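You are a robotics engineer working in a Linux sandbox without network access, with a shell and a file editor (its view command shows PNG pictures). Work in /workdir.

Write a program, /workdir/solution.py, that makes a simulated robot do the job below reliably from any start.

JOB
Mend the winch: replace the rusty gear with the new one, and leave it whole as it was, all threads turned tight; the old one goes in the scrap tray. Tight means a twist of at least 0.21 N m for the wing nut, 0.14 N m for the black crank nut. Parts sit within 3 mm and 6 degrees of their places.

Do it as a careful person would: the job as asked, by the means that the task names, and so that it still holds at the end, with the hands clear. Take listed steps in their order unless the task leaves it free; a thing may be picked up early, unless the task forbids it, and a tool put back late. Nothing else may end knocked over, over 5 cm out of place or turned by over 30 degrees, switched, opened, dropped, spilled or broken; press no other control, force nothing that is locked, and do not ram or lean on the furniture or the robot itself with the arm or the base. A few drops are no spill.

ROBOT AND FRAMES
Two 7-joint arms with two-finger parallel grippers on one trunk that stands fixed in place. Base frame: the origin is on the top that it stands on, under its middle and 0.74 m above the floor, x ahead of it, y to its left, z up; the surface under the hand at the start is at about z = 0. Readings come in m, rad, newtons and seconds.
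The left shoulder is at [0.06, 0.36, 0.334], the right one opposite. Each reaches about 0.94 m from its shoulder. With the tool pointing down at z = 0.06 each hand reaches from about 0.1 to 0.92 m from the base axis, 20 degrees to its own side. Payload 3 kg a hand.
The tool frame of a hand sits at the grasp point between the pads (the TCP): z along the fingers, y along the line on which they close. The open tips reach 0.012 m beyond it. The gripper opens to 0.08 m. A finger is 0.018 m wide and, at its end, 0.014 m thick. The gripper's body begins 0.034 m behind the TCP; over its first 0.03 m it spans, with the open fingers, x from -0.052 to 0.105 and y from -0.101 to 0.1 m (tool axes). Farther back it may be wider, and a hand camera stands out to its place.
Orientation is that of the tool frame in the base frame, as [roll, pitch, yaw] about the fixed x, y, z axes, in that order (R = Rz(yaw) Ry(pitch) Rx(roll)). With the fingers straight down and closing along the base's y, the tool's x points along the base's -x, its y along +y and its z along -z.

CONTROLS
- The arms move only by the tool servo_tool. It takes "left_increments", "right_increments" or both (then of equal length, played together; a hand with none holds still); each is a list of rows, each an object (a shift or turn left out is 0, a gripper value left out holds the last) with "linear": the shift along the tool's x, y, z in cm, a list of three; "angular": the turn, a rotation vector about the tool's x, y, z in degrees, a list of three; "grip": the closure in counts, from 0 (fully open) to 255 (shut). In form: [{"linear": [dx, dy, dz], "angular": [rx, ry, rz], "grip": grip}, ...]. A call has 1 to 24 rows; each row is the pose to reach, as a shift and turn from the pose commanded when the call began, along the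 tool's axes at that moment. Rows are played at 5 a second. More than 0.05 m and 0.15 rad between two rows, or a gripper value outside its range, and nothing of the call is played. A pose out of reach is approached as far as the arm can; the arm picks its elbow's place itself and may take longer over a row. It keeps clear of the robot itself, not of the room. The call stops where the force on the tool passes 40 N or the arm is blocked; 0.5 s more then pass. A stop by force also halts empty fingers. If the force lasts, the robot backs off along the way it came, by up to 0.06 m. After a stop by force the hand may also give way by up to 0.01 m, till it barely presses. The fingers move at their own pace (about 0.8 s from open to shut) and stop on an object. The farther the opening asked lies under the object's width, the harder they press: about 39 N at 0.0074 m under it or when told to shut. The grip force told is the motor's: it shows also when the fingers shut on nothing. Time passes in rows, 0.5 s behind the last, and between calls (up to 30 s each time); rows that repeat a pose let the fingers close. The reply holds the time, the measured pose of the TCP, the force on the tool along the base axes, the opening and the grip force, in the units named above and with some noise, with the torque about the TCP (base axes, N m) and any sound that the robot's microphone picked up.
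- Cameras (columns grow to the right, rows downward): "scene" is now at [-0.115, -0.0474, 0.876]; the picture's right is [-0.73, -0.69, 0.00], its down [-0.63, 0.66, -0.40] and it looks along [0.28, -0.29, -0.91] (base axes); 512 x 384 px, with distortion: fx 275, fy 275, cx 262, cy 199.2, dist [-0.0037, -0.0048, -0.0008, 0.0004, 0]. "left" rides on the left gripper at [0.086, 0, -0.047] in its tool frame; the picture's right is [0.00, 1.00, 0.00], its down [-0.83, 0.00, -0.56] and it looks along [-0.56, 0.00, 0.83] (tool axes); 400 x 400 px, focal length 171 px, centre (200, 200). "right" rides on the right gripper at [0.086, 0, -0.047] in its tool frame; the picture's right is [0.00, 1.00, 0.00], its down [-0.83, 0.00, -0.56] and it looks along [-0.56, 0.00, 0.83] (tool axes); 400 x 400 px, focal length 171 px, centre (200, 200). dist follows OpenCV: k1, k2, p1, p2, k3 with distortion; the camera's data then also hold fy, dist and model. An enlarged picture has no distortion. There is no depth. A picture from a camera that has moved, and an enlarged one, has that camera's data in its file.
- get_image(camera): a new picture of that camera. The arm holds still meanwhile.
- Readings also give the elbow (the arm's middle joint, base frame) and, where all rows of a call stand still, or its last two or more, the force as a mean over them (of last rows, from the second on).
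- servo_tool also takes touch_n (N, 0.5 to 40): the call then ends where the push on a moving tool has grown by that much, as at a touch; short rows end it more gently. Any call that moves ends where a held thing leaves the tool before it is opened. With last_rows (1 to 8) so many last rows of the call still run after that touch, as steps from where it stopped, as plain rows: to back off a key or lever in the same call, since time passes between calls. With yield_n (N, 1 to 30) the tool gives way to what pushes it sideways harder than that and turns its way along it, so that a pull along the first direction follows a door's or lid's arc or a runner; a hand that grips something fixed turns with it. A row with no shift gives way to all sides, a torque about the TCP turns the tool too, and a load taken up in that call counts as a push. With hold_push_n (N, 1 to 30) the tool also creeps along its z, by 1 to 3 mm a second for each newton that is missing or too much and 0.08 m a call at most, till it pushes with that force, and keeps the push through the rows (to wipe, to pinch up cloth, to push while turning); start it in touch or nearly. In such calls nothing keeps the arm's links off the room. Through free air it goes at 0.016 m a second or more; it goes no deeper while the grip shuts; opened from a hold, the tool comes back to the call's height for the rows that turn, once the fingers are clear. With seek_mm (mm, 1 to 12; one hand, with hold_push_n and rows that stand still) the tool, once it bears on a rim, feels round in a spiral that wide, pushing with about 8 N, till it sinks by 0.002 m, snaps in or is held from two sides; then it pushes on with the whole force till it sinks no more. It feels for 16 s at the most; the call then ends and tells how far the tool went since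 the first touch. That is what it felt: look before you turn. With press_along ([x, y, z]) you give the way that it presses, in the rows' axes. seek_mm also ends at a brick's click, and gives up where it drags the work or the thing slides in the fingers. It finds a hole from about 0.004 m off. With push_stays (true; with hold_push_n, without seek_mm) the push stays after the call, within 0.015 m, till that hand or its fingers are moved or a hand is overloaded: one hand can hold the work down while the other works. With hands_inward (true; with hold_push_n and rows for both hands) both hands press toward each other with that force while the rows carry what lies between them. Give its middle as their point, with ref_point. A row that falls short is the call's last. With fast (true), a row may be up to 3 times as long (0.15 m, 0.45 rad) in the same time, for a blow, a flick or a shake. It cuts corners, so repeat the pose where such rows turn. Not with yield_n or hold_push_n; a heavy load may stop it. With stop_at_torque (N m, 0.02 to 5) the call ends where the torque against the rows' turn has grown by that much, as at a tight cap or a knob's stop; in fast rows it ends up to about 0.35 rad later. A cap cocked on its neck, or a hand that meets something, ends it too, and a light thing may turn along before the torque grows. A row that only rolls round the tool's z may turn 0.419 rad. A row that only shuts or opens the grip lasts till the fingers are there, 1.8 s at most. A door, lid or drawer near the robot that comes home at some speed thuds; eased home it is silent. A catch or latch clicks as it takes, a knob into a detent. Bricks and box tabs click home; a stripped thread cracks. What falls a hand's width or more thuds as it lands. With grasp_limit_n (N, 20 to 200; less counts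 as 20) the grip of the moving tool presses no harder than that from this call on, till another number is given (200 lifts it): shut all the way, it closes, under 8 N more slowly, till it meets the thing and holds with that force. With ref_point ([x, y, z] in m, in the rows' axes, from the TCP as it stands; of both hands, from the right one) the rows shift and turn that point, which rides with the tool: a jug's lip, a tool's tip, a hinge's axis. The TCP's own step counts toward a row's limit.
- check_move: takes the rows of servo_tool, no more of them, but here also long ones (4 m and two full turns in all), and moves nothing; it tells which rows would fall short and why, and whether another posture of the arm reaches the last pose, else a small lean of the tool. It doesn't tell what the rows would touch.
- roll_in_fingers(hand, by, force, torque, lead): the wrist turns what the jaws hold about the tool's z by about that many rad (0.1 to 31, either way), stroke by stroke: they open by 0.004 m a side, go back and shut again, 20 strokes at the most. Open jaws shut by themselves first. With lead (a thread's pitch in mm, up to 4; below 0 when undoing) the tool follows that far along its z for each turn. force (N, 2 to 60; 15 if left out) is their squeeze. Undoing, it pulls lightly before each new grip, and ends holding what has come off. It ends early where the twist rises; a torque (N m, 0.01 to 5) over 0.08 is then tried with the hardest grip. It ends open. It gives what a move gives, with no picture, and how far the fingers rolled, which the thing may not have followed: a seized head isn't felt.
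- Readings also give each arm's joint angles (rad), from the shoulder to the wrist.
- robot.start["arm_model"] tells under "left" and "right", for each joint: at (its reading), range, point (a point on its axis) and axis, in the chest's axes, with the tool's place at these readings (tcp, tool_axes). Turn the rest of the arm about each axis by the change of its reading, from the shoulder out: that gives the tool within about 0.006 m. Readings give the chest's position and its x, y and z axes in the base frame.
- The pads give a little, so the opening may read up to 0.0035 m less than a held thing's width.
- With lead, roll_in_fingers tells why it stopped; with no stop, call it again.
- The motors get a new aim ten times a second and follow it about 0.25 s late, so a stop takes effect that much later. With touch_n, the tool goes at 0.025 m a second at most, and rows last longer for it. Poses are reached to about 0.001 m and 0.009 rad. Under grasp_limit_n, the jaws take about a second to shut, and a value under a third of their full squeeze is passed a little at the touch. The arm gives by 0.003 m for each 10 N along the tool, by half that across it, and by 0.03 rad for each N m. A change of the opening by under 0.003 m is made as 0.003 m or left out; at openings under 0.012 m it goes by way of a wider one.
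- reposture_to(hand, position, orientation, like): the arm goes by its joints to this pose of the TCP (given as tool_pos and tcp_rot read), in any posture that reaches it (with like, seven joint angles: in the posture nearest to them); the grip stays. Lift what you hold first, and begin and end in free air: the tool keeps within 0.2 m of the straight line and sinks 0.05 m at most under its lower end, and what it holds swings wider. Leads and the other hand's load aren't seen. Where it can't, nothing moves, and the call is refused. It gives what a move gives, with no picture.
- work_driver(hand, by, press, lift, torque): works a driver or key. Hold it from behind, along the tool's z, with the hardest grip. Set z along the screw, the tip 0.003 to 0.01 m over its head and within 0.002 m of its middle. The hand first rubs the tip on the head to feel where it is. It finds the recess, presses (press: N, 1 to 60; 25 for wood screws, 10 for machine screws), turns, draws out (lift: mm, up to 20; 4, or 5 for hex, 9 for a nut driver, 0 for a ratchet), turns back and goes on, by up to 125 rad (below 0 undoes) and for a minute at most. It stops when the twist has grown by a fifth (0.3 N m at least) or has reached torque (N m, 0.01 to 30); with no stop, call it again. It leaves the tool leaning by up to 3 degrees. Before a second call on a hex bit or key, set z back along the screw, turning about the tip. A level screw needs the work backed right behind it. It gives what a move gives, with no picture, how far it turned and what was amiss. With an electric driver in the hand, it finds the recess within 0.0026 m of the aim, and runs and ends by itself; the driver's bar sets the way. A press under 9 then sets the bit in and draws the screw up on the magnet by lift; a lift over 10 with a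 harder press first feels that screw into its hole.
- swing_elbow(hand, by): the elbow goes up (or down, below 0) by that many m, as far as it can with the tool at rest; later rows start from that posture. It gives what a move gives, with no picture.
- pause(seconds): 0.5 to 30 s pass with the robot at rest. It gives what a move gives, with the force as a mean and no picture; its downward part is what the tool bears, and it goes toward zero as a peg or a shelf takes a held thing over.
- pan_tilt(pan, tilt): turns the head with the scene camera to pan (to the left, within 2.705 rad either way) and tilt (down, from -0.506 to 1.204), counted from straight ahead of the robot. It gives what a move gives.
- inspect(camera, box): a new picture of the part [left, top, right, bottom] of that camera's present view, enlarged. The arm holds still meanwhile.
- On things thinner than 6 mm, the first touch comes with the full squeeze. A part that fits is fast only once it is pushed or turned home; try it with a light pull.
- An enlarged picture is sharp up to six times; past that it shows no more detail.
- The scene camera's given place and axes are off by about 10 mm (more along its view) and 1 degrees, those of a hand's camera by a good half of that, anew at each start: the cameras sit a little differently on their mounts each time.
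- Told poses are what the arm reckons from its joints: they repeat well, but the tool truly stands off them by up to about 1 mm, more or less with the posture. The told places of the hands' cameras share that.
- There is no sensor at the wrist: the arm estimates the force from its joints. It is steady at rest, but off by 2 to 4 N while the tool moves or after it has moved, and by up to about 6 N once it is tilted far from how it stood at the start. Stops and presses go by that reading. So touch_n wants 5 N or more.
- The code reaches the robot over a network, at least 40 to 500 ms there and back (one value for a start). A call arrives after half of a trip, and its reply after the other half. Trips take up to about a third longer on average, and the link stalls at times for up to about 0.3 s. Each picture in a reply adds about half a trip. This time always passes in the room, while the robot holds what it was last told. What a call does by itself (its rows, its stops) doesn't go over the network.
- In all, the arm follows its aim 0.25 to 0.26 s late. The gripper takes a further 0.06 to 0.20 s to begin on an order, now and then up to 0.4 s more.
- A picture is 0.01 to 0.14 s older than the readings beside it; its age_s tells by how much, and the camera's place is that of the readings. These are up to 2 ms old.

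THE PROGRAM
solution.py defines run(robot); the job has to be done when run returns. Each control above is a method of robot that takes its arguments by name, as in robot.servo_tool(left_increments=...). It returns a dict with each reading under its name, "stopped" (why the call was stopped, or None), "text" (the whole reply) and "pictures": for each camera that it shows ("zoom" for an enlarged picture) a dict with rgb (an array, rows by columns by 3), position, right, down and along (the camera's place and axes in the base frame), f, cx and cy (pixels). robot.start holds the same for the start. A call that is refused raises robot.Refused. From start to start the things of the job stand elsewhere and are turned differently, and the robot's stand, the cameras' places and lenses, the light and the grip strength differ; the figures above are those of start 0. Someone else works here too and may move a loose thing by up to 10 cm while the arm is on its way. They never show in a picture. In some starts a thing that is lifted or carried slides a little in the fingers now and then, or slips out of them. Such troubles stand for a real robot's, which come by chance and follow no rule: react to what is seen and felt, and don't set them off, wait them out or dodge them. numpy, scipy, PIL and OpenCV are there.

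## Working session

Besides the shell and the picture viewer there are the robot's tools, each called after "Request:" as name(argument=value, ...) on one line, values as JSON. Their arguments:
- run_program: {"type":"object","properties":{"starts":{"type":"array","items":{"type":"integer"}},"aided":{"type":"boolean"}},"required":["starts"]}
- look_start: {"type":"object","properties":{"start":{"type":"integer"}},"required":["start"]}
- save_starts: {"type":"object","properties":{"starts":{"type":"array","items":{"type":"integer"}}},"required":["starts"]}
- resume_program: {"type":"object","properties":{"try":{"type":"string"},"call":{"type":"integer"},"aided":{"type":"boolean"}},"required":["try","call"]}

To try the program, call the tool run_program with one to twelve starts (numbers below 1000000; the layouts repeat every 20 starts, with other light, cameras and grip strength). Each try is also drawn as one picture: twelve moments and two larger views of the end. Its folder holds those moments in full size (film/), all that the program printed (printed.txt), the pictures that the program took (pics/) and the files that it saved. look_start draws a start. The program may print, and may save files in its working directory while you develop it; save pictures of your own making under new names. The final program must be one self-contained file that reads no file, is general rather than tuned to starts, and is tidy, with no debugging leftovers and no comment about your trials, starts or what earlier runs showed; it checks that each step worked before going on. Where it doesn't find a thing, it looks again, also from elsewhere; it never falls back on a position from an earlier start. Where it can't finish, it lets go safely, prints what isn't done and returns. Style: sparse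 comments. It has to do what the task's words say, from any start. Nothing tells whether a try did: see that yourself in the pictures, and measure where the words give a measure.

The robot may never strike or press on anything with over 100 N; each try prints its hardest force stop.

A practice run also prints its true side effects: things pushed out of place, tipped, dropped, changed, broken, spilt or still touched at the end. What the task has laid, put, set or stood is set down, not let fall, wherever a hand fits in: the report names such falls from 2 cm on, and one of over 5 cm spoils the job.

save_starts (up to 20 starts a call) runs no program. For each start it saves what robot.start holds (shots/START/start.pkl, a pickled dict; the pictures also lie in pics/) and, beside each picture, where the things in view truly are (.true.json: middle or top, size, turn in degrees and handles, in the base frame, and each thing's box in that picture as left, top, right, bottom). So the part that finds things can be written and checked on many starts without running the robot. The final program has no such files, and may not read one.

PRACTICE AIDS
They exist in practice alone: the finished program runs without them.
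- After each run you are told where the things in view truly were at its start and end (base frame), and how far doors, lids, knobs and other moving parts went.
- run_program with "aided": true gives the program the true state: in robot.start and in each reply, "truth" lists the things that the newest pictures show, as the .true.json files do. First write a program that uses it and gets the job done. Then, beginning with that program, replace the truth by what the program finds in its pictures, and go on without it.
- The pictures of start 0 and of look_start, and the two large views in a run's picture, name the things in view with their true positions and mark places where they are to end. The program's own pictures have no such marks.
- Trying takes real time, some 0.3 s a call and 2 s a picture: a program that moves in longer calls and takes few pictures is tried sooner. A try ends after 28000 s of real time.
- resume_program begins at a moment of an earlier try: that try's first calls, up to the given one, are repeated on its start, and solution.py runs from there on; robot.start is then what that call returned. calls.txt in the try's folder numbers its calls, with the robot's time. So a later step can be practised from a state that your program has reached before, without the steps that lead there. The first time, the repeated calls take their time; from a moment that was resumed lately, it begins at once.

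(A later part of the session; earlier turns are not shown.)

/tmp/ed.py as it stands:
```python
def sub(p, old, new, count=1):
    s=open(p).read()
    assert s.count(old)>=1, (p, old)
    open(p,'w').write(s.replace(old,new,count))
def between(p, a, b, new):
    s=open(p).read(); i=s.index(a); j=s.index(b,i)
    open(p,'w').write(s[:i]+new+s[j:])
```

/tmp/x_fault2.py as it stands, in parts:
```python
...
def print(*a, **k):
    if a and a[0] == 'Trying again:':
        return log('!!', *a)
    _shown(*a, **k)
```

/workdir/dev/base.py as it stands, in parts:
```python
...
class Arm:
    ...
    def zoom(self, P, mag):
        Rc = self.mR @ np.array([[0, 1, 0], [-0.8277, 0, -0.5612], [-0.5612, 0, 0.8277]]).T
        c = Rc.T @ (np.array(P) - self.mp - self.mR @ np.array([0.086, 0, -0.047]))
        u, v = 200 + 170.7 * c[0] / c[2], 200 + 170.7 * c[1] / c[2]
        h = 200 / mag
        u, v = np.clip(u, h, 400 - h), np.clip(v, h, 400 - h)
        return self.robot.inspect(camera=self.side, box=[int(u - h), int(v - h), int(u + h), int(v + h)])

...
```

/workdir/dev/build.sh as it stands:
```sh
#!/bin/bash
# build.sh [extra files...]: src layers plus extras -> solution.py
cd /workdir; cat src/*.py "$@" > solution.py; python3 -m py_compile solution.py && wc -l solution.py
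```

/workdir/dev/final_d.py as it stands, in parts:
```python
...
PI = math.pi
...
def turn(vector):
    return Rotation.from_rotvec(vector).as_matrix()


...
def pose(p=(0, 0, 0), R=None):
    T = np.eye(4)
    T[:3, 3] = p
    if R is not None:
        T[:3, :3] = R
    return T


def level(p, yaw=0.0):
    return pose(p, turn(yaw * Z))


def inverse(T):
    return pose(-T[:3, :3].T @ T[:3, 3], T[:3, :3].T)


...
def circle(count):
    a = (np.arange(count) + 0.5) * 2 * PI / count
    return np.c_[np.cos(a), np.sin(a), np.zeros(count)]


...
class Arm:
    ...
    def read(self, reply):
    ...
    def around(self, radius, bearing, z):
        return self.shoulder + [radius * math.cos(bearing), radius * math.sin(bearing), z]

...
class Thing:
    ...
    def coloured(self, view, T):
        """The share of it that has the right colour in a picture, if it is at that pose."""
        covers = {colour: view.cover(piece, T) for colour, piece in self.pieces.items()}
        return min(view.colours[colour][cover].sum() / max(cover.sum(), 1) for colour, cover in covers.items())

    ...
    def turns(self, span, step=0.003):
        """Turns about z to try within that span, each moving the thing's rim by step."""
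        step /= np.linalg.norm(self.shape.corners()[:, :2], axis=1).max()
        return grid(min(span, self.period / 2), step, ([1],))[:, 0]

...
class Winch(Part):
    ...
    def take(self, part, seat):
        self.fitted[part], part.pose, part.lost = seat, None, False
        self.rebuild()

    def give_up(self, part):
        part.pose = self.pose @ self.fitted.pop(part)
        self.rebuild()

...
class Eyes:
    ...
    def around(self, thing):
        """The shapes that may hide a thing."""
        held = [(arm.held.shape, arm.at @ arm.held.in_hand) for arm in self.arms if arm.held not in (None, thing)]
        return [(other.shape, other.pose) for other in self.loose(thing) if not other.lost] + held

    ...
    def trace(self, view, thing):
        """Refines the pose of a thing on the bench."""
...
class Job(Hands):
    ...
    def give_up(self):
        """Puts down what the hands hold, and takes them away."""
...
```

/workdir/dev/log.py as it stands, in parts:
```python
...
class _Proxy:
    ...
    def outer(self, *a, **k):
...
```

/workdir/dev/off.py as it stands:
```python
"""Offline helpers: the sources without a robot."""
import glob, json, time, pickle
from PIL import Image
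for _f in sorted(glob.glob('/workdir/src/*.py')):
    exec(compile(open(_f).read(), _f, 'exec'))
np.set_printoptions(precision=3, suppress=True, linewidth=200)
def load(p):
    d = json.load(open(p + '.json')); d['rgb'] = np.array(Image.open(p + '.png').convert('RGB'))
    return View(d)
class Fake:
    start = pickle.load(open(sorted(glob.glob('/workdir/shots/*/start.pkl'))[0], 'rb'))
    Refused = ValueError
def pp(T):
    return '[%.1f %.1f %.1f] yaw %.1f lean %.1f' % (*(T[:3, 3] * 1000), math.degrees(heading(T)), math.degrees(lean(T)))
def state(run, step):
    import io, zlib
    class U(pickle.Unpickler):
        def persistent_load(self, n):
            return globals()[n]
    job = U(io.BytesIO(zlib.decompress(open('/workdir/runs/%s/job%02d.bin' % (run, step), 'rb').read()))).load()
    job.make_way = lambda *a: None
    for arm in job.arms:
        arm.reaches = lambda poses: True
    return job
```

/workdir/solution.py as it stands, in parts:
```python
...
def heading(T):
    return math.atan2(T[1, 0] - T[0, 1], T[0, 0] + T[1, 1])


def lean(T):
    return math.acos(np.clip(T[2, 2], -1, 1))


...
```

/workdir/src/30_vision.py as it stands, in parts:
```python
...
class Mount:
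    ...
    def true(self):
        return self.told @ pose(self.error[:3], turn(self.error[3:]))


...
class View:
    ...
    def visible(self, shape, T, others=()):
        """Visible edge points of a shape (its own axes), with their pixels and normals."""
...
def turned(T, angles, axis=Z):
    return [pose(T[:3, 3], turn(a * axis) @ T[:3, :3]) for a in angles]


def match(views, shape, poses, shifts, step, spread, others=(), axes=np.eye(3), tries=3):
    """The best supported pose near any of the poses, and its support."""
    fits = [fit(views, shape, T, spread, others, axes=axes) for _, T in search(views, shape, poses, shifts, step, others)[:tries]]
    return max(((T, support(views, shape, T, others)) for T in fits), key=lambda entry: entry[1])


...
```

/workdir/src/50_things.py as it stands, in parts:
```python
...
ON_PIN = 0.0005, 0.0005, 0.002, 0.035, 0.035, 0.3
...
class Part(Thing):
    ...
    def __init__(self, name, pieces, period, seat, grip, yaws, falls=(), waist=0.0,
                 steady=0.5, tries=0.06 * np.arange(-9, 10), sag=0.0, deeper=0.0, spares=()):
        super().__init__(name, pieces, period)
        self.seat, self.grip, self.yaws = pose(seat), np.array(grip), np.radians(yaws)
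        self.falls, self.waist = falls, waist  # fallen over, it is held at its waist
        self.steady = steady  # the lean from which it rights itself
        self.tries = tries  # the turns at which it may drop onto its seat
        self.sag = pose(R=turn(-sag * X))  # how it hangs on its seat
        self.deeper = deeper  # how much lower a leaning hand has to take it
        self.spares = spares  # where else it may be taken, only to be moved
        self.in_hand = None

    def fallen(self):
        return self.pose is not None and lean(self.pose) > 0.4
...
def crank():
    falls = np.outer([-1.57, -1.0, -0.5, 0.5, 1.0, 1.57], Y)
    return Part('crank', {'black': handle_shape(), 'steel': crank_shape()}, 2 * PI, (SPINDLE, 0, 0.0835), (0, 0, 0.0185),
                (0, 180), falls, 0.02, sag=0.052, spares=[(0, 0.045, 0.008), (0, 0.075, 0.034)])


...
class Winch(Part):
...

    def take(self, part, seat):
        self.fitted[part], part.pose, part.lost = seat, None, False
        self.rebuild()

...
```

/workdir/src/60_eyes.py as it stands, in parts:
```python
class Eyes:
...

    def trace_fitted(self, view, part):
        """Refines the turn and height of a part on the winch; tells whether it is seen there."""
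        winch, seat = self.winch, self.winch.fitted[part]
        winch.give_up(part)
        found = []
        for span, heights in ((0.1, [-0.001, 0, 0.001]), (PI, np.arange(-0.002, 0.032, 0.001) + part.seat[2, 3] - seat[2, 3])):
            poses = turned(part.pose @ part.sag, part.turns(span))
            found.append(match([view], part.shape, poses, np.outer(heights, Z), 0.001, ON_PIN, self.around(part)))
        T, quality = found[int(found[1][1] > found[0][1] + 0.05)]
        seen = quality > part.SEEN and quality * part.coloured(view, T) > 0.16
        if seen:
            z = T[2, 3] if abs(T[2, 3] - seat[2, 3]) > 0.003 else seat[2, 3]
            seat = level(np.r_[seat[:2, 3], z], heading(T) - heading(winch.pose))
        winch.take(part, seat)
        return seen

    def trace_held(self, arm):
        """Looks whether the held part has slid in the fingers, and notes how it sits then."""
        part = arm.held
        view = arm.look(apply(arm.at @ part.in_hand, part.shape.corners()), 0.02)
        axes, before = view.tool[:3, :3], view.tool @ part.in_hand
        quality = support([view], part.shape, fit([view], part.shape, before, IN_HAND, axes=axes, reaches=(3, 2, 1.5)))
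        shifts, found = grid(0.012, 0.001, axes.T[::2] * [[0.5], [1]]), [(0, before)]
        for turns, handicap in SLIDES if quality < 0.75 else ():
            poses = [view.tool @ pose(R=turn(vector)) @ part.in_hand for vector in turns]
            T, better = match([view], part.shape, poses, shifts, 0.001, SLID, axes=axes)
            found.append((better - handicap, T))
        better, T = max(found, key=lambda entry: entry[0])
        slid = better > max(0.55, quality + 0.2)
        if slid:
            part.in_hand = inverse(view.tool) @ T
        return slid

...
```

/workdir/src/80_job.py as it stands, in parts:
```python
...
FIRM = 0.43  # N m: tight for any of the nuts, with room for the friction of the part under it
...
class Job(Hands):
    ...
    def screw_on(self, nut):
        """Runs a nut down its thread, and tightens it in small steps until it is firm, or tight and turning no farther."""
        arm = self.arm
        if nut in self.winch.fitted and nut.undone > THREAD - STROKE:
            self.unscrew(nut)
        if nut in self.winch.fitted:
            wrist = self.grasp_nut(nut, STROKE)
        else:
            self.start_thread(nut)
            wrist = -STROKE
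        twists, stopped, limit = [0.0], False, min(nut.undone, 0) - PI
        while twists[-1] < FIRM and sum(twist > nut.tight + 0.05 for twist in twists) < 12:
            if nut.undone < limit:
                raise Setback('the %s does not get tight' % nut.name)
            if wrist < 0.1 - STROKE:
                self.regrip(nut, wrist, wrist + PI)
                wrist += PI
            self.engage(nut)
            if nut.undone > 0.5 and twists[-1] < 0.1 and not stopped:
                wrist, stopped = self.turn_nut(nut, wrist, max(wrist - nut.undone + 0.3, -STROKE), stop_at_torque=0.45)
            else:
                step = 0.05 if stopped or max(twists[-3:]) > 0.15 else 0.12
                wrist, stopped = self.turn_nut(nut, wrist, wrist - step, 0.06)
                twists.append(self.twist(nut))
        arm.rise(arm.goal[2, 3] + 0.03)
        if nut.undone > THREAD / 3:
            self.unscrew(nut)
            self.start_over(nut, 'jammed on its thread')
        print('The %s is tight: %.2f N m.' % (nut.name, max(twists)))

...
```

```bash
cd /workdir && sed -n '1,/^def grid/p' src/30_vision.py | sed -n '/^class Mount/,/def project/p'; cat > /tmp/t_cock.py <<'EOF'
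exec(open('/workdir/dev/off.py').read())
import sys
tr=[t for t in json.load(open('/workdir/shots/5/pics/000_scene.true.json')) if t['name']=='winch frame'] if isinstance(json.load(open('/workdir/shots/5/pics/000_scene.true.json')),list) else [t for t in json.load(open('/workdir/shots/5/pics/000_scene.true.json'))['things'] if t['name']=='winch frame']
t=tr[0]; print(t)
job=Job(Fake())
winch=job.winch
winch.pose=level(np.array(t['centre'])*[1,1,0], math.radians(t['yaw']))
winch.give_up(job.knob); job.knob.pose=None
ims=[]
pics=sorted(glob.glob('/workdir/runs/108_start505/pics/*zoom.json'))
for p in pics:
    n=int(p.split('/')[-1][:3])
    d=json.load(open(p))
    if n<125: continue
    print(n, round(d['f']), end='; ')
print()
for n in sys.argv[1:]:
    v=load('/workdir/runs/108_start505/pics/%s_zoom'%n)
    job.trace(v,winch)
    part=job.crank
    winch.give_up(part)
    im=np.array(Image.open('/workdir/runs/108_start505/pics/%s_zoom.png'%n).convert('RGB')); im=cv2.resize(im,None,fx=2,fy=2)
    best=None
    for sag in (0.05,0.1,0.15,0.2,0.25,0.3,0.4):
        poses=turned(part.pose@pose(R=turn(-sag*X)), part.turns(PI))
        t0=time.time()
        T,q=match([v],part.shape,poses,np.outer(np.arange(-0.002,0.032,0.001),Z),0.001,(0.002,0.002,0.002,0.1,0.1,0.3),job.around(part))
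        print(n,sag,pp(inverse(winch.pose)@T),'%.2f'%q,'col %.2f'%part.coloured(v,T),'%.1fs'%(time.time()-t0))
        if not best or q>best[0]: best=q,T
    for uv in v.visible(part.shape,best[1],job.around(part))[1]:
        cv2.circle(im,tuple((uv*2+0.5).astype(int)),1,(255,0,0),-1)
    winch.take(part,part.seat)
    ims.append(im)
Image.fromarray(np.hstack(ims)).save('/tmp/m.png')
EOF
python3 /tmp/t_cock.py 136 159
```

```text
class Mount:
    """Where a hand's camera sits on its tool: as told, and the measured correction."""

    def __init__(self, told):
        self.told, self.error = told, np.zeros(6)

    def true(self):
        return self.told @ pose(self.error[:3], turn(self.error[3:]))


def camera_pose(picture):
    axes = np.c_[picture['right'], picture['down'], picture['along']]
    return pose(picture['position'], Rotation.from_matrix(axes).as_matrix())


class View:
    """A picture with its camera; for a hand's camera also the tool's pose and its fingers."""

    def __init__(self, picture, mount=None, width=None, place=None):
        self.rgb = np.ascontiguousarray(picture['rgb'][:, :, :3])
        self.image = cv2.GaussianBlur(self.rgb.astype(np.float32), (0, 0), 0.8)
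        self.size, self.colours = np.array(self.rgb.shape[1::-1]), colours(self.image)
        self.f, self.centre = picture['f'], np.array([picture['cx'], picture['cy']])
        self.mount, self.told, self.fingers, self.maps = mount, camera_pose(picture), None, {}
        if mount:
            self.tool = self.told @ inverse(mount.told)
            if place is not None:
                self.tool[:3, 3] = place
            if width is not None:
                self.fingers = finger_shape(width)

    def camera(self):
        return self.tool @ self.mount.true() if self.mount else self.told

    def project(self, points):
{'name': 'winch frame', 'centre': [0.337, 0.196, 0.055], 'size': [0.19, 0.1, 0.11], 'yaw': -95.0, 'tilt': 0, 'foot_top_z': [0.0, 0.11], 'box': [186, 199, 238, 226]}
125 249; 136 352; 139 282; 141 446; 143 395; 146 371; 148 449; 151 452; 153 484; 156 352; 159 319; 162 392; 164 564; 166 281; 168 452; 171 449; 174 424; 177 341; 180 542; 184 348; 186 626; 188 231; 191 446; 193 438; 196 432; 199 399; 202 471; 204 458; 206 278; 210 495; 212 734; 214 171; 216 594; 219 542; 221 529; 224 610; 226 386; 228 414; 230 392; 233 471; 236 471; 238 948; 240 1034; 242 935; 244 171; 246 589; 249 525; 251 574; 254 498; 256 615; 258 621; 260 416; 262 584; 266 319; 268 171; 270 452; 272 449; 275 419; 277 341; 279 358; 281 542; 284 361; 286 435; 
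136 0.05 [29.2 0.7 91.2] yaw -1.3 lean 6.6 0.58 col 0.56 0.4s
136 0.1 [29.1 -0.1 91.1] yaw 0.0 lean 10.0 0.69 col 0.59 0.4s
136 0.15 [28.7 -0.6 90.8] yaw 0.8 lean 12.1 0.82 col 0.61 0.5s
136 0.2 [28.7 -0.7 90.9] yaw 0.9 lean 12.5 0.83 col 0.61 0.4s
136 0.25 [28.7 -0.8 91.0] yaw 1.1 lean 13.0 0.84 col 0.61 0.4s
136 0.3 [28.8 -0.9 91.2] yaw 1.3 lean 13.4 0.82 col 0.61 0.4s
136 0.4 [28.8 -1.0 90.6] yaw 7.6 lean 23.1 0.36 col 0.68 0.4sTraceback (most recent call last):
  File "/tmp/t_cock.py", line 19, in <module>
    job.trace(v,winch)
    ~~~~~~~~~^^^^^^^^^
  File "/workdir/src/60_eyes.py", line 101, in trace
    raise Setback('the %s is not where it was' % thing.name)
Setback: the winch is not where it was
```

```bash
cd /workdir && cat > /tmp/e1.py <<'EOF'
exec(open('/tmp/ed.py').read())
p='src/50_things.py'
sub(p,"tries=0.06 * np.arange(-9, 10), sag=0.0, deeper","tries=0.06 * np.arange(-9, 10), sags=(0.0,), deeper")
sub(p,"""        self.sag = pose(R=turn(-sag * X))  # how it hangs on its seat
""","""        self.sags = [pose(R=turn(-sag * X)) for sag in sags]  # how it hangs on its seat, or cocked over it
""")
sub(p,"""        self.in_hand = None

    def fallen""","""        self.in_hand, self.sag = None, self.sags[0]

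    def fallen""")
sub(p,"falls, 0.02, sag=0.052, spares","falls, 0.02, sags=np.arange(0.052, 0.4, 0.08), spares")
sub(p,"""    def take(self, part, seat):
        self.fitted[part], part.pose, part.lost = seat, None, False
""","""    def take(self, part, seat, tilt=0.0):
        self.fitted[part], part.pose, part.lost = seat, None, False
        part.sag = min(part.sags, key=lambda sag: abs(lean(sag) - tilt))
""")
p='src/60_eyes.py'
between(p,"    def trace_fitted","    def trace_held",'''    def trace_fitted(self, view, part):
        """Refines the turn, height and tilt of a part on the winch; tells whether it is seen there."""
        winch, seat = self.winch, self.winch.fitted[part]
        winch.give_up(part)
        found, whole_pin = [], np.arange(-0.002, 0.032, 0.001) + part.seat[2, 3] - seat[2, 3]
        for span, heights, sags in ((0.1, [-0.001, 0, 0.001], [part.sag]), (PI, whole_pin, part.sags)):
            poses = [T for sag in sags for T in turned(part.pose @ sag, part.turns(span))]
            found.append(match([view], part.shape, poses, np.outer(heights, Z), 0.001, ON_PIN, self.around(part)))
        T, quality = found[int(found[1][1] > found[0][1] + 0.05)]
        seen = quality > part.SEEN and quality * part.coloured(view, T) > 0.16
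        if seen:
            z = T[2, 3] if abs(T[2, 3] - seat[2, 3]) > 0.003 else seat[2, 3]
            seat = level(np.r_[seat[:2, 3], z], heading(T) - heading(winch.pose))
        winch.take(part, seat, lean(T) * seen)
        return seen

''')
p='src/80_job.py'
sub(p,"""        while twists[-1] < FIRM and sum(twist > nut.tight + 0.05 for twist in twists) < 12:
""","""        while sum(twist > FIRM for twist in twists) < 3 and sum(twist > nut.tight + 0.05 for twist in twists) < 15:
""")
sub(p,"and tightens it in small steps until it is firm, or tight and turning no farther.","and tightens it in small steps until it is firm three times, or tight for long.")
sub(p,"(nut.name, max(twists)))","(nut.name, sorted(twists)[-3]))")
EOF
python3 /tmp/e1.py && grep -n "sag" src/*.py | cut -c1-170; dev/build.sh; awk 'length>130' solution.py
cat > /tmp/t_cock2.py <<'EOF'
exec(open('/workdir/dev/off.py').read())
job=Job(Fake())
winch=job.winch
winch.pose=level([0.337,0.196,0], math.radians(-95))
winch.give_up(job.knob); job.knob.pose=None
for n in ('125','136','136','156'):
    v=load('/workdir/runs/108_start505/pics/%s_zoom'%n)
    try: job.trace(v,winch)
    except Setback as e: print(e)
    t0=time.time()
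    print(n, job.trace_fitted(v,job.crank), pp(winch.fitted[job.crank]), pp(job.crank.sag), time.time()-t0)
EOF
python3 /tmp/t_cock2.py
```

```text
src/50_things.py:66:                 steady=0.5, tries=0.06 * np.arange(-9, 10), sags=(0.0,), deeper=0.0, spares=()):
src/50_things.py:72:        self.sags = [pose(R=turn(-sag * X)) for sag in sags]  # how it hangs on its seat, or cocked over it
src/50_things.py:75:        self.in_hand, self.sag = None, self.sags[0]
src/50_things.py:179:                (0, 180), falls, 0.02, sags=np.arange(0.052, 0.4, 0.08), spares=[(0, 0.045, 0.008), (0, 0.075, 0.034)])
src/50_things.py:200:        part.sag = min(part.sags, key=lambda sag: abs(lean(sag) - tilt))
src/50_things.py:210:            self.shape.add(part.shape, seat @ part.sag)
src/60_eyes.py:108:        for span, heights, sags in ((0.1, [-0.001, 0, 0.001], [part.sag]), (PI, whole_pin, part.sags)):
src/60_eyes.py:109:            poses = [T for sag in sags for T in turned(part.pose @ sag, part.turns(span))]
2092 solution.py
the winch is not where it was
125 False [29.0 0.0 83.5] yaw 0.0 lean 0.0 [0.0 0.0 0.0] yaw 0.0 lean 3.0 0.7349855899810791
136 True [29.0 0.0 91.8] yaw 1.6 lean 0.0 [0.0 0.0 0.0] yaw 0.0 lean 12.1 2.0676448345184326
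136 True [29.0 0.0 91.8] yaw 0.7 lean 0.0 [0.0 0.0 0.0] yaw 0.0 lean 12.1 2.1030433177948
156 False [29.0 0.0 91.8] yaw 0.7 lean 0.0 [0.0 0.0 0.0] yaw 0.0 lean 3.0 1.9390559196472168
```

```bash
cd /workdir && cp solution.py dev/final_e.py && dev/build.sh dev/log.py
```

```text
2306 solution.py
```

Request:
run_program(starts=[505,545,550,551,554,555,556,558,559,565,578,585])

```text
start 505: the program ran to its end; ended at 978 s after 511 calls; force stops 0; side effects: none; picture: runs/114_start505/film.png
truly, at the start (base frame, m): winch frame middle [0.337, 0.196, 0.055], turned -95.0 degrees; new gear middle [0.358, 0.058, 0.044], turned 88.0 degrees; winch cover plate middle [0.337, 0.196, 0.06], turned -95.0 degrees; winch crank middle [0.37, 0.164, 0.106], turned -95.0 degrees; wing nut middle [0.343, 0.272, 0.067], turned -95.0 degrees; black crank nut middle [0.334, 0.167, 0.108], turned -95.0 degrees; rusty gear middle [0.335, 0.167, 0.056], turned -95.0 degrees; winch scrap top [0.291, -0.176, 0.004], turned -85.0 degrees; leaflet middle [0.557, 0.156, 0.133], turned -86.0 degrees; oil can middle [0.63, 0.58, 0.093], turned -75.0 degrees
truly, at the end (base frame, m): winch frame middle [0.337, 0.195, 0.055], turned -95.0 degrees; new gear middle [0.334, 0.167, 0.056], turned 87.0 degrees; winch cover plate middle [0.337, 0.196, 0.06], turned -94.0 degrees; winch crank middle [0.241, 0.039, 0.024], turned -60.0 degrees; wing nut middle [0.343, 0.271, 0.067], turned -36.0 degrees; wing nut middle [0.542, -0.09, 0.007], turned -28.0 degrees; black crank nut middle [0.213, 0.083, 0.008], turned 34.0 degrees; rusty gear middle [0.304, -0.152, 0.048], turned -115.0 degrees; winch scrap top [0.291, -0.176, 0.004], turned -85.0 degrees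; scrap tray middle [0.291, -0.176, 0.018], turned -85.0 degrees; leaflet middle [0.557, 0.156, 0.133], turned -86.0 degrees; wire brush middle [0.62, -0.32, 0.02], turned -98.0 degrees; oil can middle [0.63, 0.58, 0.093], turned -75.0 degrees
The wing nut is tight: 0.60 N m.
Trying again: the wing nut slipped out of the fingers
Stopped: there is no way to get at the wing nut. Not done: fit the wing nut, fit the crank, fit the black nut, put the winch back, clear the hands.
steps 13

start 545: the program ran to its end; ended at 1475 s after 755 calls; force stops 0; side effects: none; picture: runs/114_start545/film.png
truly, at the start (base frame, m): winch frame middle [0.337, 0.196, 0.055], turned -95.0 degrees; new gear middle [0.358, 0.058, 0.044], turned 88.0 degrees; winch cover plate middle [0.337, 0.196, 0.06], turned -95.0 degrees; winch crank middle [0.37, 0.164, 0.106], turned -95.0 degrees; wing nut middle [0.343, 0.272, 0.067], turned -95.0 degrees; black crank nut middle [0.334, 0.167, 0.108], turned -95.0 degrees; winch scrap top [0.291, -0.176, 0.004], turned -85.0 degrees; oil can middle [0.63, 0.58, 0.093], turned -75.0 degrees; leaflet middle [0.557, 0.156, 0.133], turned -86.0 degrees
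truly, at the end (base frame, m): winch frame middle [0.335, 0.194, 0.055], turned -94.0 degrees; new gear middle [0.332, 0.166, 0.056], turned 86.0 degrees; winch cover plate middle [0.334, 0.194, 0.06], turned -95.0 degrees; winch crank middle [0.367, 0.163, 0.106], turned -95.0 degrees; wing nut middle [0.341, 0.27, 0.067], turned -25.0 degrees; wing nut middle [0.329, 0.118, 0.067], turned -28.0 degrees; black crank nut middle [0.333, 0.165, 0.108], turned -159.0 degrees; rusty gear middle [0.305, -0.174, 0.048], turned -114.0 degrees; winch scrap top [0.291, -0.176, 0.004], turned -85.0 degrees; wire brush middle [0.62, -0.32, 0.02], turned -98.0 degrees; scrap tray middle [0.291, -0.176, 0.018], turned -85.0 degrees; oil can middle [0.63, 0.58, 0.093], turned -75.0 degrees
The wing nut is tight: 0.43 N m.
The wing nut is tight: 0.47 N m.
Trying again: the black nut is not where it was
The black nut is tight: 0.45 N m.
The winch is mended.
steps 17

start 550: the program ran to its end; ended at 1384 s after 744 calls; force stops 0; side effects: none; picture: runs/114_start550/film.png
truly, at the start (base frame, m): winch frame middle [0.34, 0.05, 0.055], turned -21.0 degrees; new gear middle [0.476, -0.262, 0.044], turned -30.0 degrees; winch cover plate middle [0.34, 0.05, 0.06], turned -21.0 degrees; winch crank middle [0.38, 0.073, 0.106], turned -21.0 degrees; wing nut middle [0.411, 0.023, 0.067], turned -21.0 degrees; black crank nut middle [0.367, 0.04, 0.108], turned -21.0 degrees; rusty gear middle [0.367, 0.04, 0.056], turned -21.0 degrees; winch scrap top [0.151, -0.19, 0.004], turned 154.0 degrees; leaflet middle [0.601, 0.009, 0.133], turned -83.0 degrees; oil can middle [0.63, 0.38, 0.093], turned -75.0 degrees
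truly, at the end (base frame, m): winch frame middle [0.339, 0.051, 0.055], turned -22.0 degrees; new gear middle [0.366, 0.04, 0.056], turned -19.0 degrees; winch cover plate middle [0.339, 0.051, 0.06], turned -22.0 degrees; winch crank middle [0.378, 0.073, 0.106], turned -21.0 degrees; wing nut middle [0.269, 0.079, 0.067], turned -33.0 degrees; black crank nut middle [0.366, 0.04, 0.108], turned -14.0 degrees; rusty gear middle [0.156, -0.177, 0.048], turned -26.0 degrees; winch scrap top [0.151, -0.19, 0.004], turned 154.0 degrees; oil can middle [0.63, 0.38, 0.093], turned -75.0 degrees; wire brush middle [0.62, -0.52, 0.02], turned -98.0 degrees
The wing nut is tight: 0.49 N m.
The wing nut is tight: 0.69 N m.
The black nut is tight: 0.44 N m.
The winch is mended.
steps 17

start 551: the program ran to its end; ended at 1455 s after 832 calls; force stops 0; side effects: none; picture: runs/114_start551/film.png
truly, at the start (base frame, m): winch frame middle [0.236, 0.117, 0.055], turned -56.0 degrees; new gear middle [0.408, -0.019, 0.044], turned -113.0 degrees; winch cover plate middle [0.236, 0.117, 0.06], turned -56.0 degrees; winch crank middle [0.281, 0.113, 0.106], turned -56.0 degrees; black crank nut middle [0.252, 0.093, 0.108], turned -56.0 degrees; winch scrap top [0.233, -0.161, 0.004], turned -38.0 degrees; leaflet middle [0.592, -0.148, 0.133], turned -86.0 degrees; oil can middle [0.63, 0.38, 0.093], turned -75.0 degrees; scrap tray middle [0.233, -0.161, 0.018], turned -38.0 degrees
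truly, at the end (base frame, m): winch frame middle [0.239, 0.114, 0.055], turned -56.0 degrees; new gear middle [0.254, 0.09, 0.056], turned -114.0 degrees; winch cover plate middle [0.238, 0.115, 0.06], turned -56.0 degrees; winch crank middle [0.283, 0.11, 0.106], turned -55.0 degrees; wing nut middle [0.196, 0.177, 0.067], turned -51.0 degrees; wing nut middle [0.281, 0.051, 0.067], turned -33.0 degrees; black crank nut middle [0.255, 0.09, 0.108], turned -5.0 degrees; rusty gear middle [0.243, -0.15, 0.048], turned -69.0 degrees; winch scrap top [0.233, -0.161, 0.004], turned -38.0 degrees; oil can middle [0.63, 0.38, 0.093], turned -75.0 degrees; wire brush middle [0.62, -0.52, 0.02], turned -98.0 degrees
The wing nut is tight: 0.47 N m.
The wing nut is tight: 0.49 N m.
Trying again: the black nut is not where it was
The black nut is tight: 0.46 N m.
The winch is mended.
steps 17

start 554: the program ran to its end; ended at 1834 s after 827 calls; force stops 0; side effects: none; picture: runs/114_start554/film.png
truly, at the start (base frame, m): winch frame middle [0.28, 0.259, 0.055], turned -96.0 degrees; new gear middle [0.279, 0.032, 0.044], turned -66.0 degrees; winch cover plate middle [0.28, 0.259, 0.06], turned -96.0 degrees; winch crank middle [0.312, 0.226, 0.106], turned -96.0 degrees; wing nut middle [0.289, 0.335, 0.067], turned -96.0 degrees; wing nut middle [0.272, 0.184, 0.067], turned -96.0 degrees; black crank nut middle [0.277, 0.23, 0.108], turned -96.0 degrees; winch scrap top [0.246, -0.18, 0.004], turned -118.0 degrees; leaflet middle [0.545, 0.156, 0.133], turned -99.0 degrees; oil can middle [0.63, 0.58, 0.093], turned -75.0 degrees; scrap tray middle [0.246, -0.18, 0.018], turned -118.0 degrees
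truly, at the end (base frame, m): winch frame middle [0.291, 0.256, 0.055], turned -100.0 degrees; new gear middle [0.286, 0.228, 0.056], turned -40.0 degrees; winch cover plate middle [0.292, 0.256, 0.06], turned -100.0 degrees; winch crank middle [0.321, 0.221, 0.106], turned -101.0 degrees; wing nut middle [0.304, 0.331, 0.067], turned -36.0 degrees; wing nut middle [0.278, 0.182, 0.067], turned -40.0 degrees; black crank nut middle [0.286, 0.228, 0.108], turned -87.0 degrees; rusty gear middle [0.27, -0.166, 0.048], turned -118.0 degrees; winch scrap top [0.246, -0.18, 0.004], turned -118.0 degrees; wire brush middle [0.62, -0.32, 0.02], turned -98.0 degrees; scrap tray middle [0.246, -0.18, 0.018], turned -118.0 degrees; oil can middle [0.63, 0.58, 0.093], turned -75.0 degrees
Trying again: the winch is not where it was
The wing nut is tight: 0.46 N m.
The wing nut is tight: 0.45 N m.
The black nut is tight: 0.51 N m.
The winch is mended.
steps 17

start 555: the program ran to its end; ended at 1506 s after 792 calls; force stops 0; side effects: none; picture: runs/114_start555/film.png
truly, at the start (base frame, m): winch frame middle [0.249, -0.122, 0.055], turned -87.0 degrees; new gear middle [0.415, -0.196, 0.044], turned 175.0 degrees; winch cover plate middle [0.249, -0.122, 0.06], turned -87.0 degrees; winch crank middle [0.286, -0.149, 0.106], turned -87.0 degrees; wing nut middle [0.245, -0.046, 0.067], turned -87.0 degrees; wing nut middle [0.254, -0.197, 0.067], turned -87.0 degrees; black crank nut middle [0.251, -0.151, 0.108], turned -87.0 degrees; winch scrap top [0.291, -0.532, 0.004], turned -129.0 degrees; scrap tray middle [0.291, -0.532, 0.018], turned -129.0 degrees; leaflet middle [0.608, -0.185, 0.133], turned -90.0 degrees; oil can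 middle [0.63, 0.23, 0.093], turned -75.0 degrees; wire brush middle [0.62, -0.67, 0.02], turned -98.0 degrees
truly, at the end (base frame, m): winch frame middle [0.248, -0.122, 0.055], turned -87.0 degrees; new gear middle [0.25, -0.15, 0.056], turned 154.0 degrees; winch cover plate middle [0.248, -0.122, 0.06], turned -87.0 degrees; winch crank middle [0.285, -0.149, 0.106], turned -87.0 degrees; wing nut middle [0.244, -0.046, 0.067], turned -71.0 degrees; wing nut middle [0.253, -0.197, 0.067], turned -83.0 degrees; black crank nut middle [0.25, -0.15, 0.108], turned -84.0 degrees; rusty gear middle [0.303, -0.541, 0.048], turned -129.0 degrees; winch scrap top [0.291, -0.533, 0.004], turned -129.0 degrees; scrap tray middle [0.291, -0.533, 0.018], turned -129.0 degrees; oil can middle [0.63, 0.23, 0.093], turned -75.0 degrees; wire brush middle [0.62, -0.67, 0.02], turned -98.0 degrees
The wing nut is tight: 0.51 N m.
The wing nut is tight: 0.50 N m.
Trying again: the crank slipped out of the fingers
The black nut is tight: 0.52 N m.
The winch is mended.
steps 17

start 556: the program ran to its end; ended at 1513 s after 818 calls; force stops 0; side effects: none; picture: runs/114_start556/film.png
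truly, at the start (base frame, m): winch frame middle [0.305, 0.074, 0.055], turned -118.0 degrees; new gear middle [0.255, -0.175, 0.044], turned -40.0 degrees; winch cover plate middle [0.305, 0.074, 0.06], turned -118.0 degrees; winch crank middle [0.323, 0.032, 0.106], turned -118.0 degrees; wing nut middle [0.341, 0.141, 0.067], turned -118.0 degrees; wing nut middle [0.27, 0.007, 0.067], turned -118.0 degrees; black crank nut middle [0.292, 0.048, 0.108], turned -118.0 degrees; winch scrap top [0.112, -0.153, 0.004], turned -169.0 degrees; leaflet middle [0.589, -0.09, 0.133], turned -82.0 degrees; oil can middle [0.63, 0.38, 0.093], turned -75.0 degrees
truly, at the end (base frame, m): winch frame middle [0.304, 0.075, 0.055], turned -118.0 degrees; new gear middle [0.291, 0.05, 0.056], turned 4.0 degrees; winch cover plate middle [0.304, 0.074, 0.06], turned -118.0 degrees; winch crank middle [0.322, 0.034, 0.106], turned -117.0 degrees; wing nut middle [0.34, 0.142, 0.067], turned -42.0 degrees; wing nut middle [0.269, 0.008, 0.067], turned -64.0 degrees; black crank nut middle [0.291, 0.049, 0.108], turned 21.0 degrees; rusty gear middle [0.13, -0.135, 0.048], turned -168.0 degrees; winch scrap top [0.112, -0.153, 0.004], turned -169.0 degrees; oil can middle [0.63, 0.38, 0.093], turned -75.0 degrees; wire brush middle [0.62, -0.52, 0.02], turned -98.0 degrees
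Trying again: the fingers missed the wing nut
The wing nut is tight: 0.70 N m.
The wing nut is tight: 0.76 N m.
The black nut is tight: 0.43 N m.
The winch is mended.
steps 17

start 558: the program ran to its end; ended at 1670 s after 938 calls; force stops 0; side effects: none; picture: runs/114_start558/film.png
truly, at the start (base frame, m): winch frame middle [0.121, -0.142, 0.055], turned -10.0 degrees; new gear middle [0.236, -0.359, 0.044], turned 143.0 degrees; winch cover plate middle [0.121, -0.142, 0.06], turned -10.0 degrees; winch crank middle [0.156, -0.113, 0.106], turned -10.0 degrees; wing nut middle [0.046, -0.128, 0.067], turned -10.0 degrees; black crank nut middle [0.15, -0.148, 0.108], turned -10.0 degrees; oil can middle [0.48, 0.13, 0.093], turned -75.0 degrees; leaflet middle [0.413, -0.246, 0.133], turned -95.0 degrees; wire brush middle [0.47, -0.77, 0.02], turned -98.0 degrees; scrap tray middle [0.181, -0.546, 0.018], turned -83.0 degrees
truly, at the end (base frame, m): winch frame middle [0.124, -0.14, 0.055], turned -12.0 degrees; new gear middle [0.152, -0.146, 0.056], turned 48.0 degrees; winch cover plate middle [0.125, -0.14, 0.06], turned -12.0 degrees; winch crank middle [0.16, -0.112, 0.106], turned -13.0 degrees; wing nut middle [0.05, -0.124, 0.067], turned 108.0 degrees; wing nut middle [0.198, -0.156, 0.067], turned 97.0 degrees; black crank nut middle [0.152, -0.146, 0.108], turned -14.0 degrees; rusty gear middle [0.182, -0.547, 0.048], turned 67.0 degrees; scrap tray middle [0.181, -0.546, 0.018], turned -83.0 degrees; wire brush middle [0.47, -0.77, 0.02], turned -98.0 degrees; oil can middle [0.48, 0.13, 0.093], turned -75.0 degrees
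Trying again: the new gear slipped out of the fingers
The wing nut is tight: 0.43 N m.
The wing nut is tight: 0.49 N m.
The black nut is tight: 0.43 N m.
The winch is mended.
steps 17

start 559: the program ran to its end; ended at 1428 s after 833 calls; force stops 0; side effects: none; picture: runs/114_start559/film.png
truly, at the start (base frame, m): winch frame middle [0.207, -0.067, 0.055], turned -148.0 degrees; new gear middle [0.327, -0.199, 0.044], turned -50.0 degrees; winch cover plate middle [0.207, -0.067, 0.06], turned -148.0 degrees; winch crank middle [0.201, -0.113, 0.106], turned -148.0 degrees; wing nut middle [0.271, -0.027, 0.067], turned -148.0 degrees; wing nut middle [0.142, -0.108, 0.067], turned -148.0 degrees; black crank nut middle [0.182, -0.083, 0.108], turned -148.0 degrees; winch scrap top [0.279, -0.416, 0.004], turned -48.0 degrees; leaflet middle [0.532, -0.236, 0.133], turned -94.0 degrees; scrap tray middle [0.279, -0.416, 0.018], turned -48.0 degrees; oil can middle [0.58, 0.18, 0.093], turned -75.0 degrees; wire brush middle [0.57, -0.72, 0.02], turned -98.0 degrees
truly, at the end (base frame, m): winch frame middle [0.223, -0.068, 0.055], turned -151.0 degrees; new gear middle [0.197, -0.082, 0.056], turned -91.0 degrees; winch cover plate middle [0.223, -0.068, 0.06], turned -151.0 degrees; winch crank middle [0.214, -0.113, 0.106], turned -152.0 degrees; wing nut middle [0.289, -0.03, 0.067], turned -56.0 degrees; wing nut middle [0.157, -0.105, 0.067], turned -93.0 degrees; black crank nut middle [0.197, -0.082, 0.108], turned -143.0 degrees; rusty gear middle [0.274, -0.39, 0.048], turned -108.0 degrees; winch scrap top [0.279, -0.416, 0.004], turned -48.0 degrees; scrap tray middle [0.279, -0.416, 0.018], turned -48.0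 degrees; oil can middle [0.58, 0.18, 0.093], turned -75.0 degrees; wire brush middle [0.57, -0.72, 0.02], turned -98.0 degrees
Trying again: the rusty gear slipped out of the fingers
Trying again: the rusty gear slipped out of the fingers
The wing nut is tight: 0.44 N m.
The wing nut is tight: 0.79 N m.
The black nut is tight: 0.52 N m.
The winch is mended.
steps 17

start 565: the program ran to its end; ended at 1346 s after 718 calls; force stops 0; side effects: none; picture: runs/114_start565/film.png
truly, at the start (base frame, m): winch frame middle [0.337, 0.196, 0.055], turned -95.0 degrees; new gear middle [0.358, 0.058, 0.044], turned 88.0 degrees; winch cover plate middle [0.337, 0.196, 0.06], turned -95.0 degrees; winch crank middle [0.37, 0.164, 0.106], turned -95.0 degrees; wing nut middle [0.343, 0.272, 0.067], turned -95.0 degrees; wing nut middle [0.331, 0.12, 0.067], turned -95.0 degrees; black crank nut middle [0.334, 0.167, 0.108], turned -95.0 degrees; rusty gear middle [0.335, 0.167, 0.056], turned -95.0 degrees; winch scrap top [0.291, -0.176, 0.004], turned -85.0 degrees; leaflet middle [0.557, 0.156, 0.133], turned -86.0 degrees; oil can middle [0.63, 0.58, 0.093], turned -75.0 degrees
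truly, at the end (base frame, m): winch frame middle [0.336, 0.195, 0.055], turned -94.0 degrees; new gear middle [0.333, 0.166, 0.056], turned 88.0 degrees; winch cover plate middle [0.335, 0.195, 0.06], turned -94.0 degrees; winch crank middle [0.368, 0.165, 0.106], turned -93.0 degrees; wing nut middle [0.341, 0.271, 0.067], turned -25.0 degrees; wing nut middle [0.33, 0.119, 0.067], turned -24.0 degrees; black crank nut middle [0.334, 0.166, 0.108], turned 80.0 degrees; rusty gear middle [0.305, -0.174, 0.048], turned -115.0 degrees; winch scrap top [0.291, -0.176, 0.004], turned -85.0 degrees; wire brush middle [0.62, -0.32, 0.02], turned -98.0 degrees; scrap tray middle [0.291, -0.176, 0.018], turned -85.0 degrees; oil can middle [0.63, 0.58, 0.093], turned -75.0 degrees
The wing nut is tight: 0.46 N m.
The wing nut is tight: 0.45 N m.
The black nut is tight: 0.56 N m.
The winch is mended.
steps 17

start 578: the program ran to its end; ended at 1932 s after 1134 calls; force stops 0; side effects: none; picture: runs/114_start578/film.png
truly, at the start (base frame, m): winch frame middle [0.121, -0.142, 0.055], turned -10.0 degrees; new gear middle [0.236, -0.359, 0.044], turned 143.0 degrees; winch cover plate middle [0.121, -0.142, 0.06], turned -10.0 degrees; winch crank middle [0.156, -0.113, 0.106], turned -10.0 degrees; wing nut middle [0.046, -0.128, 0.067], turned -10.0 degrees; wing nut middle [0.196, -0.156, 0.067], turned -10.0 degrees; black crank nut middle [0.15, -0.148, 0.108], turned -10.0 degrees; leaflet middle [0.413, -0.246, 0.133], turned -95.0 degrees; oil can middle [0.48, 0.13, 0.093], turned -75.0 degrees; scrap tray middle [0.181, -0.546, 0.018], turned -83.0 degrees
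truly, at the end (base frame, m): winch frame middle [0.125, -0.143, 0.055], turned -5.0 degrees; new gear middle [0.154, -0.146, 0.056], turned 54.0 degrees; winch cover plate middle [0.126, -0.143, 0.06], turned -5.0 degrees; winch crank middle [0.158, -0.111, 0.106], turned -7.0 degrees; wing nut middle [0.049, -0.136, 0.067], turned 114.0 degrees; wing nut middle [0.201, -0.15, 0.067], turned 92.0 degrees; black crank nut middle [0.154, -0.146, 0.108], turned -65.0 degrees; rusty gear middle [0.183, -0.568, 0.048], turned 37.0 degrees; winch scrap top [0.181, -0.546, 0.004], turned -83.0 degrees; scrap tray middle [0.181, -0.546, 0.018], turned -83.0 degrees; wire brush middle [0.47, -0.77, 0.02], turned -98.0 degrees; oil can middle [0.48, 0.13, 0.093], turned -75.0 degrees
Trying again: the right arm fell short
Trying again: the right arm fell short
The wing nut is tight: 0.55 N m.
The wing nut is tight: 0.63 N m.
Trying again: the black nut is not where it was
The black nut is tight: 0.45 N m.
Trying again: the winch is not where it was
The winch is mended.
steps 17

start 585: the program ran to its end; ended at 1371 s after 723 calls; force stops 0; side effects: none; picture: runs/114_start585/film.png
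truly, at the start (base frame, m): winch frame middle [0.337, 0.196, 0.055], turned -95.0 degrees; new gear middle [0.358, 0.058, 0.044], turned 88.0 degrees; winch cover plate middle [0.337, 0.196, 0.06], turned -95.0 degrees; winch crank middle [0.37, 0.164, 0.106], turned -95.0 degrees; wing nut middle [0.343, 0.272, 0.067], turned -95.0 degrees; wing nut middle [0.331, 0.12, 0.067], turned -95.0 degrees; black crank nut middle [0.334, 0.167, 0.108], turned -95.0 degrees; winch scrap top [0.291, -0.176, 0.004], turned -85.0 degrees; leaflet middle [0.557, 0.156, 0.133], turned -86.0 degrees; oil can middle [0.63, 0.58, 0.093], turned -75.0 degrees; scrap tray middle [0.291, -0.176, 0.018], turned -85.0 degrees
truly, at the end (base frame, m): winch frame middle [0.336, 0.196, 0.055], turned -95.0 degrees; new gear middle [0.334, 0.167, 0.056], turned 86.0 degrees; winch cover plate middle [0.337, 0.196, 0.06], turned -95.0 degrees; winch crank middle [0.369, 0.164, 0.106], turned -95.0 degrees; wing nut middle [0.343, 0.271, 0.067], turned -19.0 degrees; wing nut middle [0.33, 0.12, 0.067], turned -25.0 degrees; black crank nut middle [0.334, 0.167, 0.108], turned 80.0 degrees; rusty gear middle [0.306, -0.174, 0.048], turned -114.0 degrees; winch scrap top [0.291, -0.176, 0.004], turned -85.0 degrees; wire brush middle [0.62, -0.32, 0.02], turned -98.0 degrees; scrap tray middle [0.291, -0.176, 0.018], turned -85.0 degrees; oil can middle [0.63, 0.58, 0.093], turned -75.0 degrees
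Trying again: the cover plate slipped out of the fingers
The wing nut is tight: 0.49 N m.
The wing nut is tight: 0.44 N m.
The black nut is tight: 0.49 N m.
The winch is mended.
steps 17
```

```bash
cd /workdir && cp dev/final_e.py solution.py; ls runs/114_start505 runs/114_start505/film; grep -n "slipped" runs/114_start505/log.txt; sed -n '/== step 13/,$p' runs/114_start505/log.txt | grep -v "match n" | cut -c1-170 | head -90
```

```text
runs/114_start505:
calls.txt
film
film.png
job01.bin
job02.bin
job03.bin
job04.bin
job05.bin
job06.bin
job07.bin
job08.bin
job09.bin
job10.bin
job11.bin
job12.bin
job13.bin
log.txt
pics
printed.txt
solution.py

runs/114_start505/film:
00_0s.png
01_38s.png
02_88s.png
03_136s.png
04_174s.png
05_247s.png
06_309s.png
07_433s.png
08_539s.png
09_738s.png
10_866s.png
11_978s.png
652:!! Trying again: the wing nut slipped out of the fingers
== step 13 screw_on wing nut after call 480
   > start_thread wing nut
   > choose wing nut   
     plan ('right', '[0.0 0.0 24.0] yaw 0.0 lean 0.0', '[330.9 119.5 58.0] yaw 85.4 lean 0.0')
   > grasp right wing nut 
  #481 servo_tool right=1 t930 [343.3 270.4 135.5] yaw 111.5 lean 0.1 f[ 1. -1.  2.] tq 0.28 w 20.2 q3 -0.20 q7 -0.90 q2 0.68 ey -0.11
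  #482 servo_tool right=5 t931 [385.0 153.1 135.4] yaw 102.0 lean 0.1 f[0. 2. 3.] tq 0.09 w 20.2 q3 -0.28 q7 -0.90 q2 0.46 ey -0.16
  #483 servo_tool right=5 t933 [426.6 35.2 168.5] yaw 90.4 lean 0.2 f[2. 3. 3.] tq 0.05 w 20.2 q3 -0.37 q7 -0.85 q2 0.23 ey -0.23
  #484 servo_tool right=6 t935 [468.5 -82.4 222.3] yaw 76.3 lean 0.3 f[1. 0. 3.] tq 0.06 w 20.2 q3 -0.48 q7 -0.74 q2 -0.00 ey -0.32
  #485 servo_tool right=13 t938 [510.5 -199.1 134.6] yaw 60.1 lean 0.1 f[1. 1. 2.] tq 0.09 w 17.2 q3 -0.63 q7 -0.86 q2 0.18 ey -0.28
  #487 inspect camer=right box=[165, 136, 238, 209]
  #488 servo_tool right=1 t940 [510.6 -199.4 134.5] yaw 60.6 lean 0.1 f[0. 0. 2.] tq 0.09 w 17.2 q3 -0.62 q7 -0.87 q2 0.18 ey -0.28
  #489 servo_tool right=11 touch=12 t944 [510.7 -198.8 48.5] yaw 60.6 lean 0.1 f[ 1. -1.  5.] tq 0.14 w 17.2 q3 -0.42 q7 -1.09 q2 0.43 ey -0.23
  #491 inspect camer=right box=[145, 169, 257, 281]
  #492 servo_tool right=1 t946 [510.6 -198.8 48.7] yaw 60.1 lean 0.1 f[ 1. -0.  5.] tq 0.16 w 17.2 q3 -0.43 q7 -1.08 q2 0.43 ey -0.23
  #493 servo_tool right=8 touch=8 t948 [510.3 -199.0 23.8] yaw 60.2 lean 0.1 f[2. 2. 4.] tq 0.26 w 17.2 q3 -0.36 q7 -1.12 q2 0.50 ey -0.22
  #494 servo_tool right=1 t950 [510.3 -199.0 23.9] yaw 60.2 lean 0.1 f[2. 2. 5.] tq 0.27 w 2.4 q3 -0.36 q7 -1.12 q2 0.50 ey -0.22
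   > lift right wing nut
  #495 servo_tool right=4 touch=12 t951 [510.5 -199.1 42.8] yaw 60.1 lean 0.1 f[1. 0. 2.] tq 0.07 w 2.4 q3 -0.40 q7 -1.08 q2 0.45 ey -0.23
   > align wing nut  0.0100
  #496 servo_tool right=3 t952 [509.9 -199.1 110.3] yaw 60.2 lean 0.0 f[2. 2. 2.] tq 0.09 w 2.4 q3 -0.56 q7 -0.92 q2 0.26 ey -0.27
  #497 servo_tool right=24 t954 [473.7 -135.1 183.8] yaw 88.5 lean 0.4 f[ 2. -0.  2.] tq 0.24 w 0.0 q3 -0.54 q7 -1.05 q2 0.01 ey -0.32 STOP row 5 (right hand): the held t
!! Trying again: the wing nut slipped out of the fingers
   > recover
   > find wing nut
  #498 servo_tool right=1 t954 [473.5 -134.8 186.4] yaw 88.5 lean 0.4 f[1. 0. 3.] tq 0.22 w 0.0 q3 -0.54 q7 -1.04 q2 0.01 ey -0.32
  #499 servo_tool right=3 t956 [474.6 -134.8 200.0] yaw 73.3 lean 0.0 f[2. 1. 3.] tq 0.21 w 0.0 q3 -0.53 q7 -0.77 q2 -0.02 ey -0.33
   > on_seat right wing nut
   > guesses right wing nut 0.1200
  #501 inspect camer=right box=[100, 23, 299, 222]
  #503 inspect camer=right box=[169, 117, 235, 183]
  #505 inspect camer=right box=[138, 154, 204, 220]
  #506 servo_tool right=14 t970 [475.4 -135.1 199.7] yaw 170.8 lean 0.1 f[ 2. -2.  4.] tq 0.11 w 0.0 q3 -0.50 q7 -2.48 q2 -0.02 ey -0.33
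   > on_seat right wing nut
   > second_look right wing nut  
  #508 inspect camer=right box=[124, 69, 193, 138]
     second 0.67 [538.8 -97.0 11.7] yaw 153.7 lean 123.2
   > start_thread wing nut
   > park wing nut  right
   > choose wing nut    
     plan None
   > choose wing nut    
     plan None
   > choose wing nut    
     plan None
   > drag wing nut
   > draw_back wing nut
   > give_up
  #509 servo_tool right=1 t976 [475.3 -135.0 199.6] yaw 170.8 lean 0.1 f[ 2. -2.  4.] tq 0.11 w 14.0 q3 -0.50 q7 -2.48 q2 -0.02 ey -0.33
  #510 servo_tool right=5 t978 [474.5 -135.5 330.4] yaw 170.8 lean 0.1 f[ 1. -3.  2.] tq 0.10 w 14.0 q3 -0.51 q7 -2.37 q2 -0.26 ey -0.39
  #511 servo_tool left_=1 t978 [303.4 611.2 329.9] yaw 0.7 lean 0.2 f[ 1.  1. -0.] tq -0.06 w 80.0 q3 0.12 q7 -0.86 q2 -0.63 ey 0.26
!! Stopped: there is no way to get at the wing nut. Not done: fit the wing nut, fit the crank, fit the black nut, put the winch back, clear the hands.
!! steps 13
```

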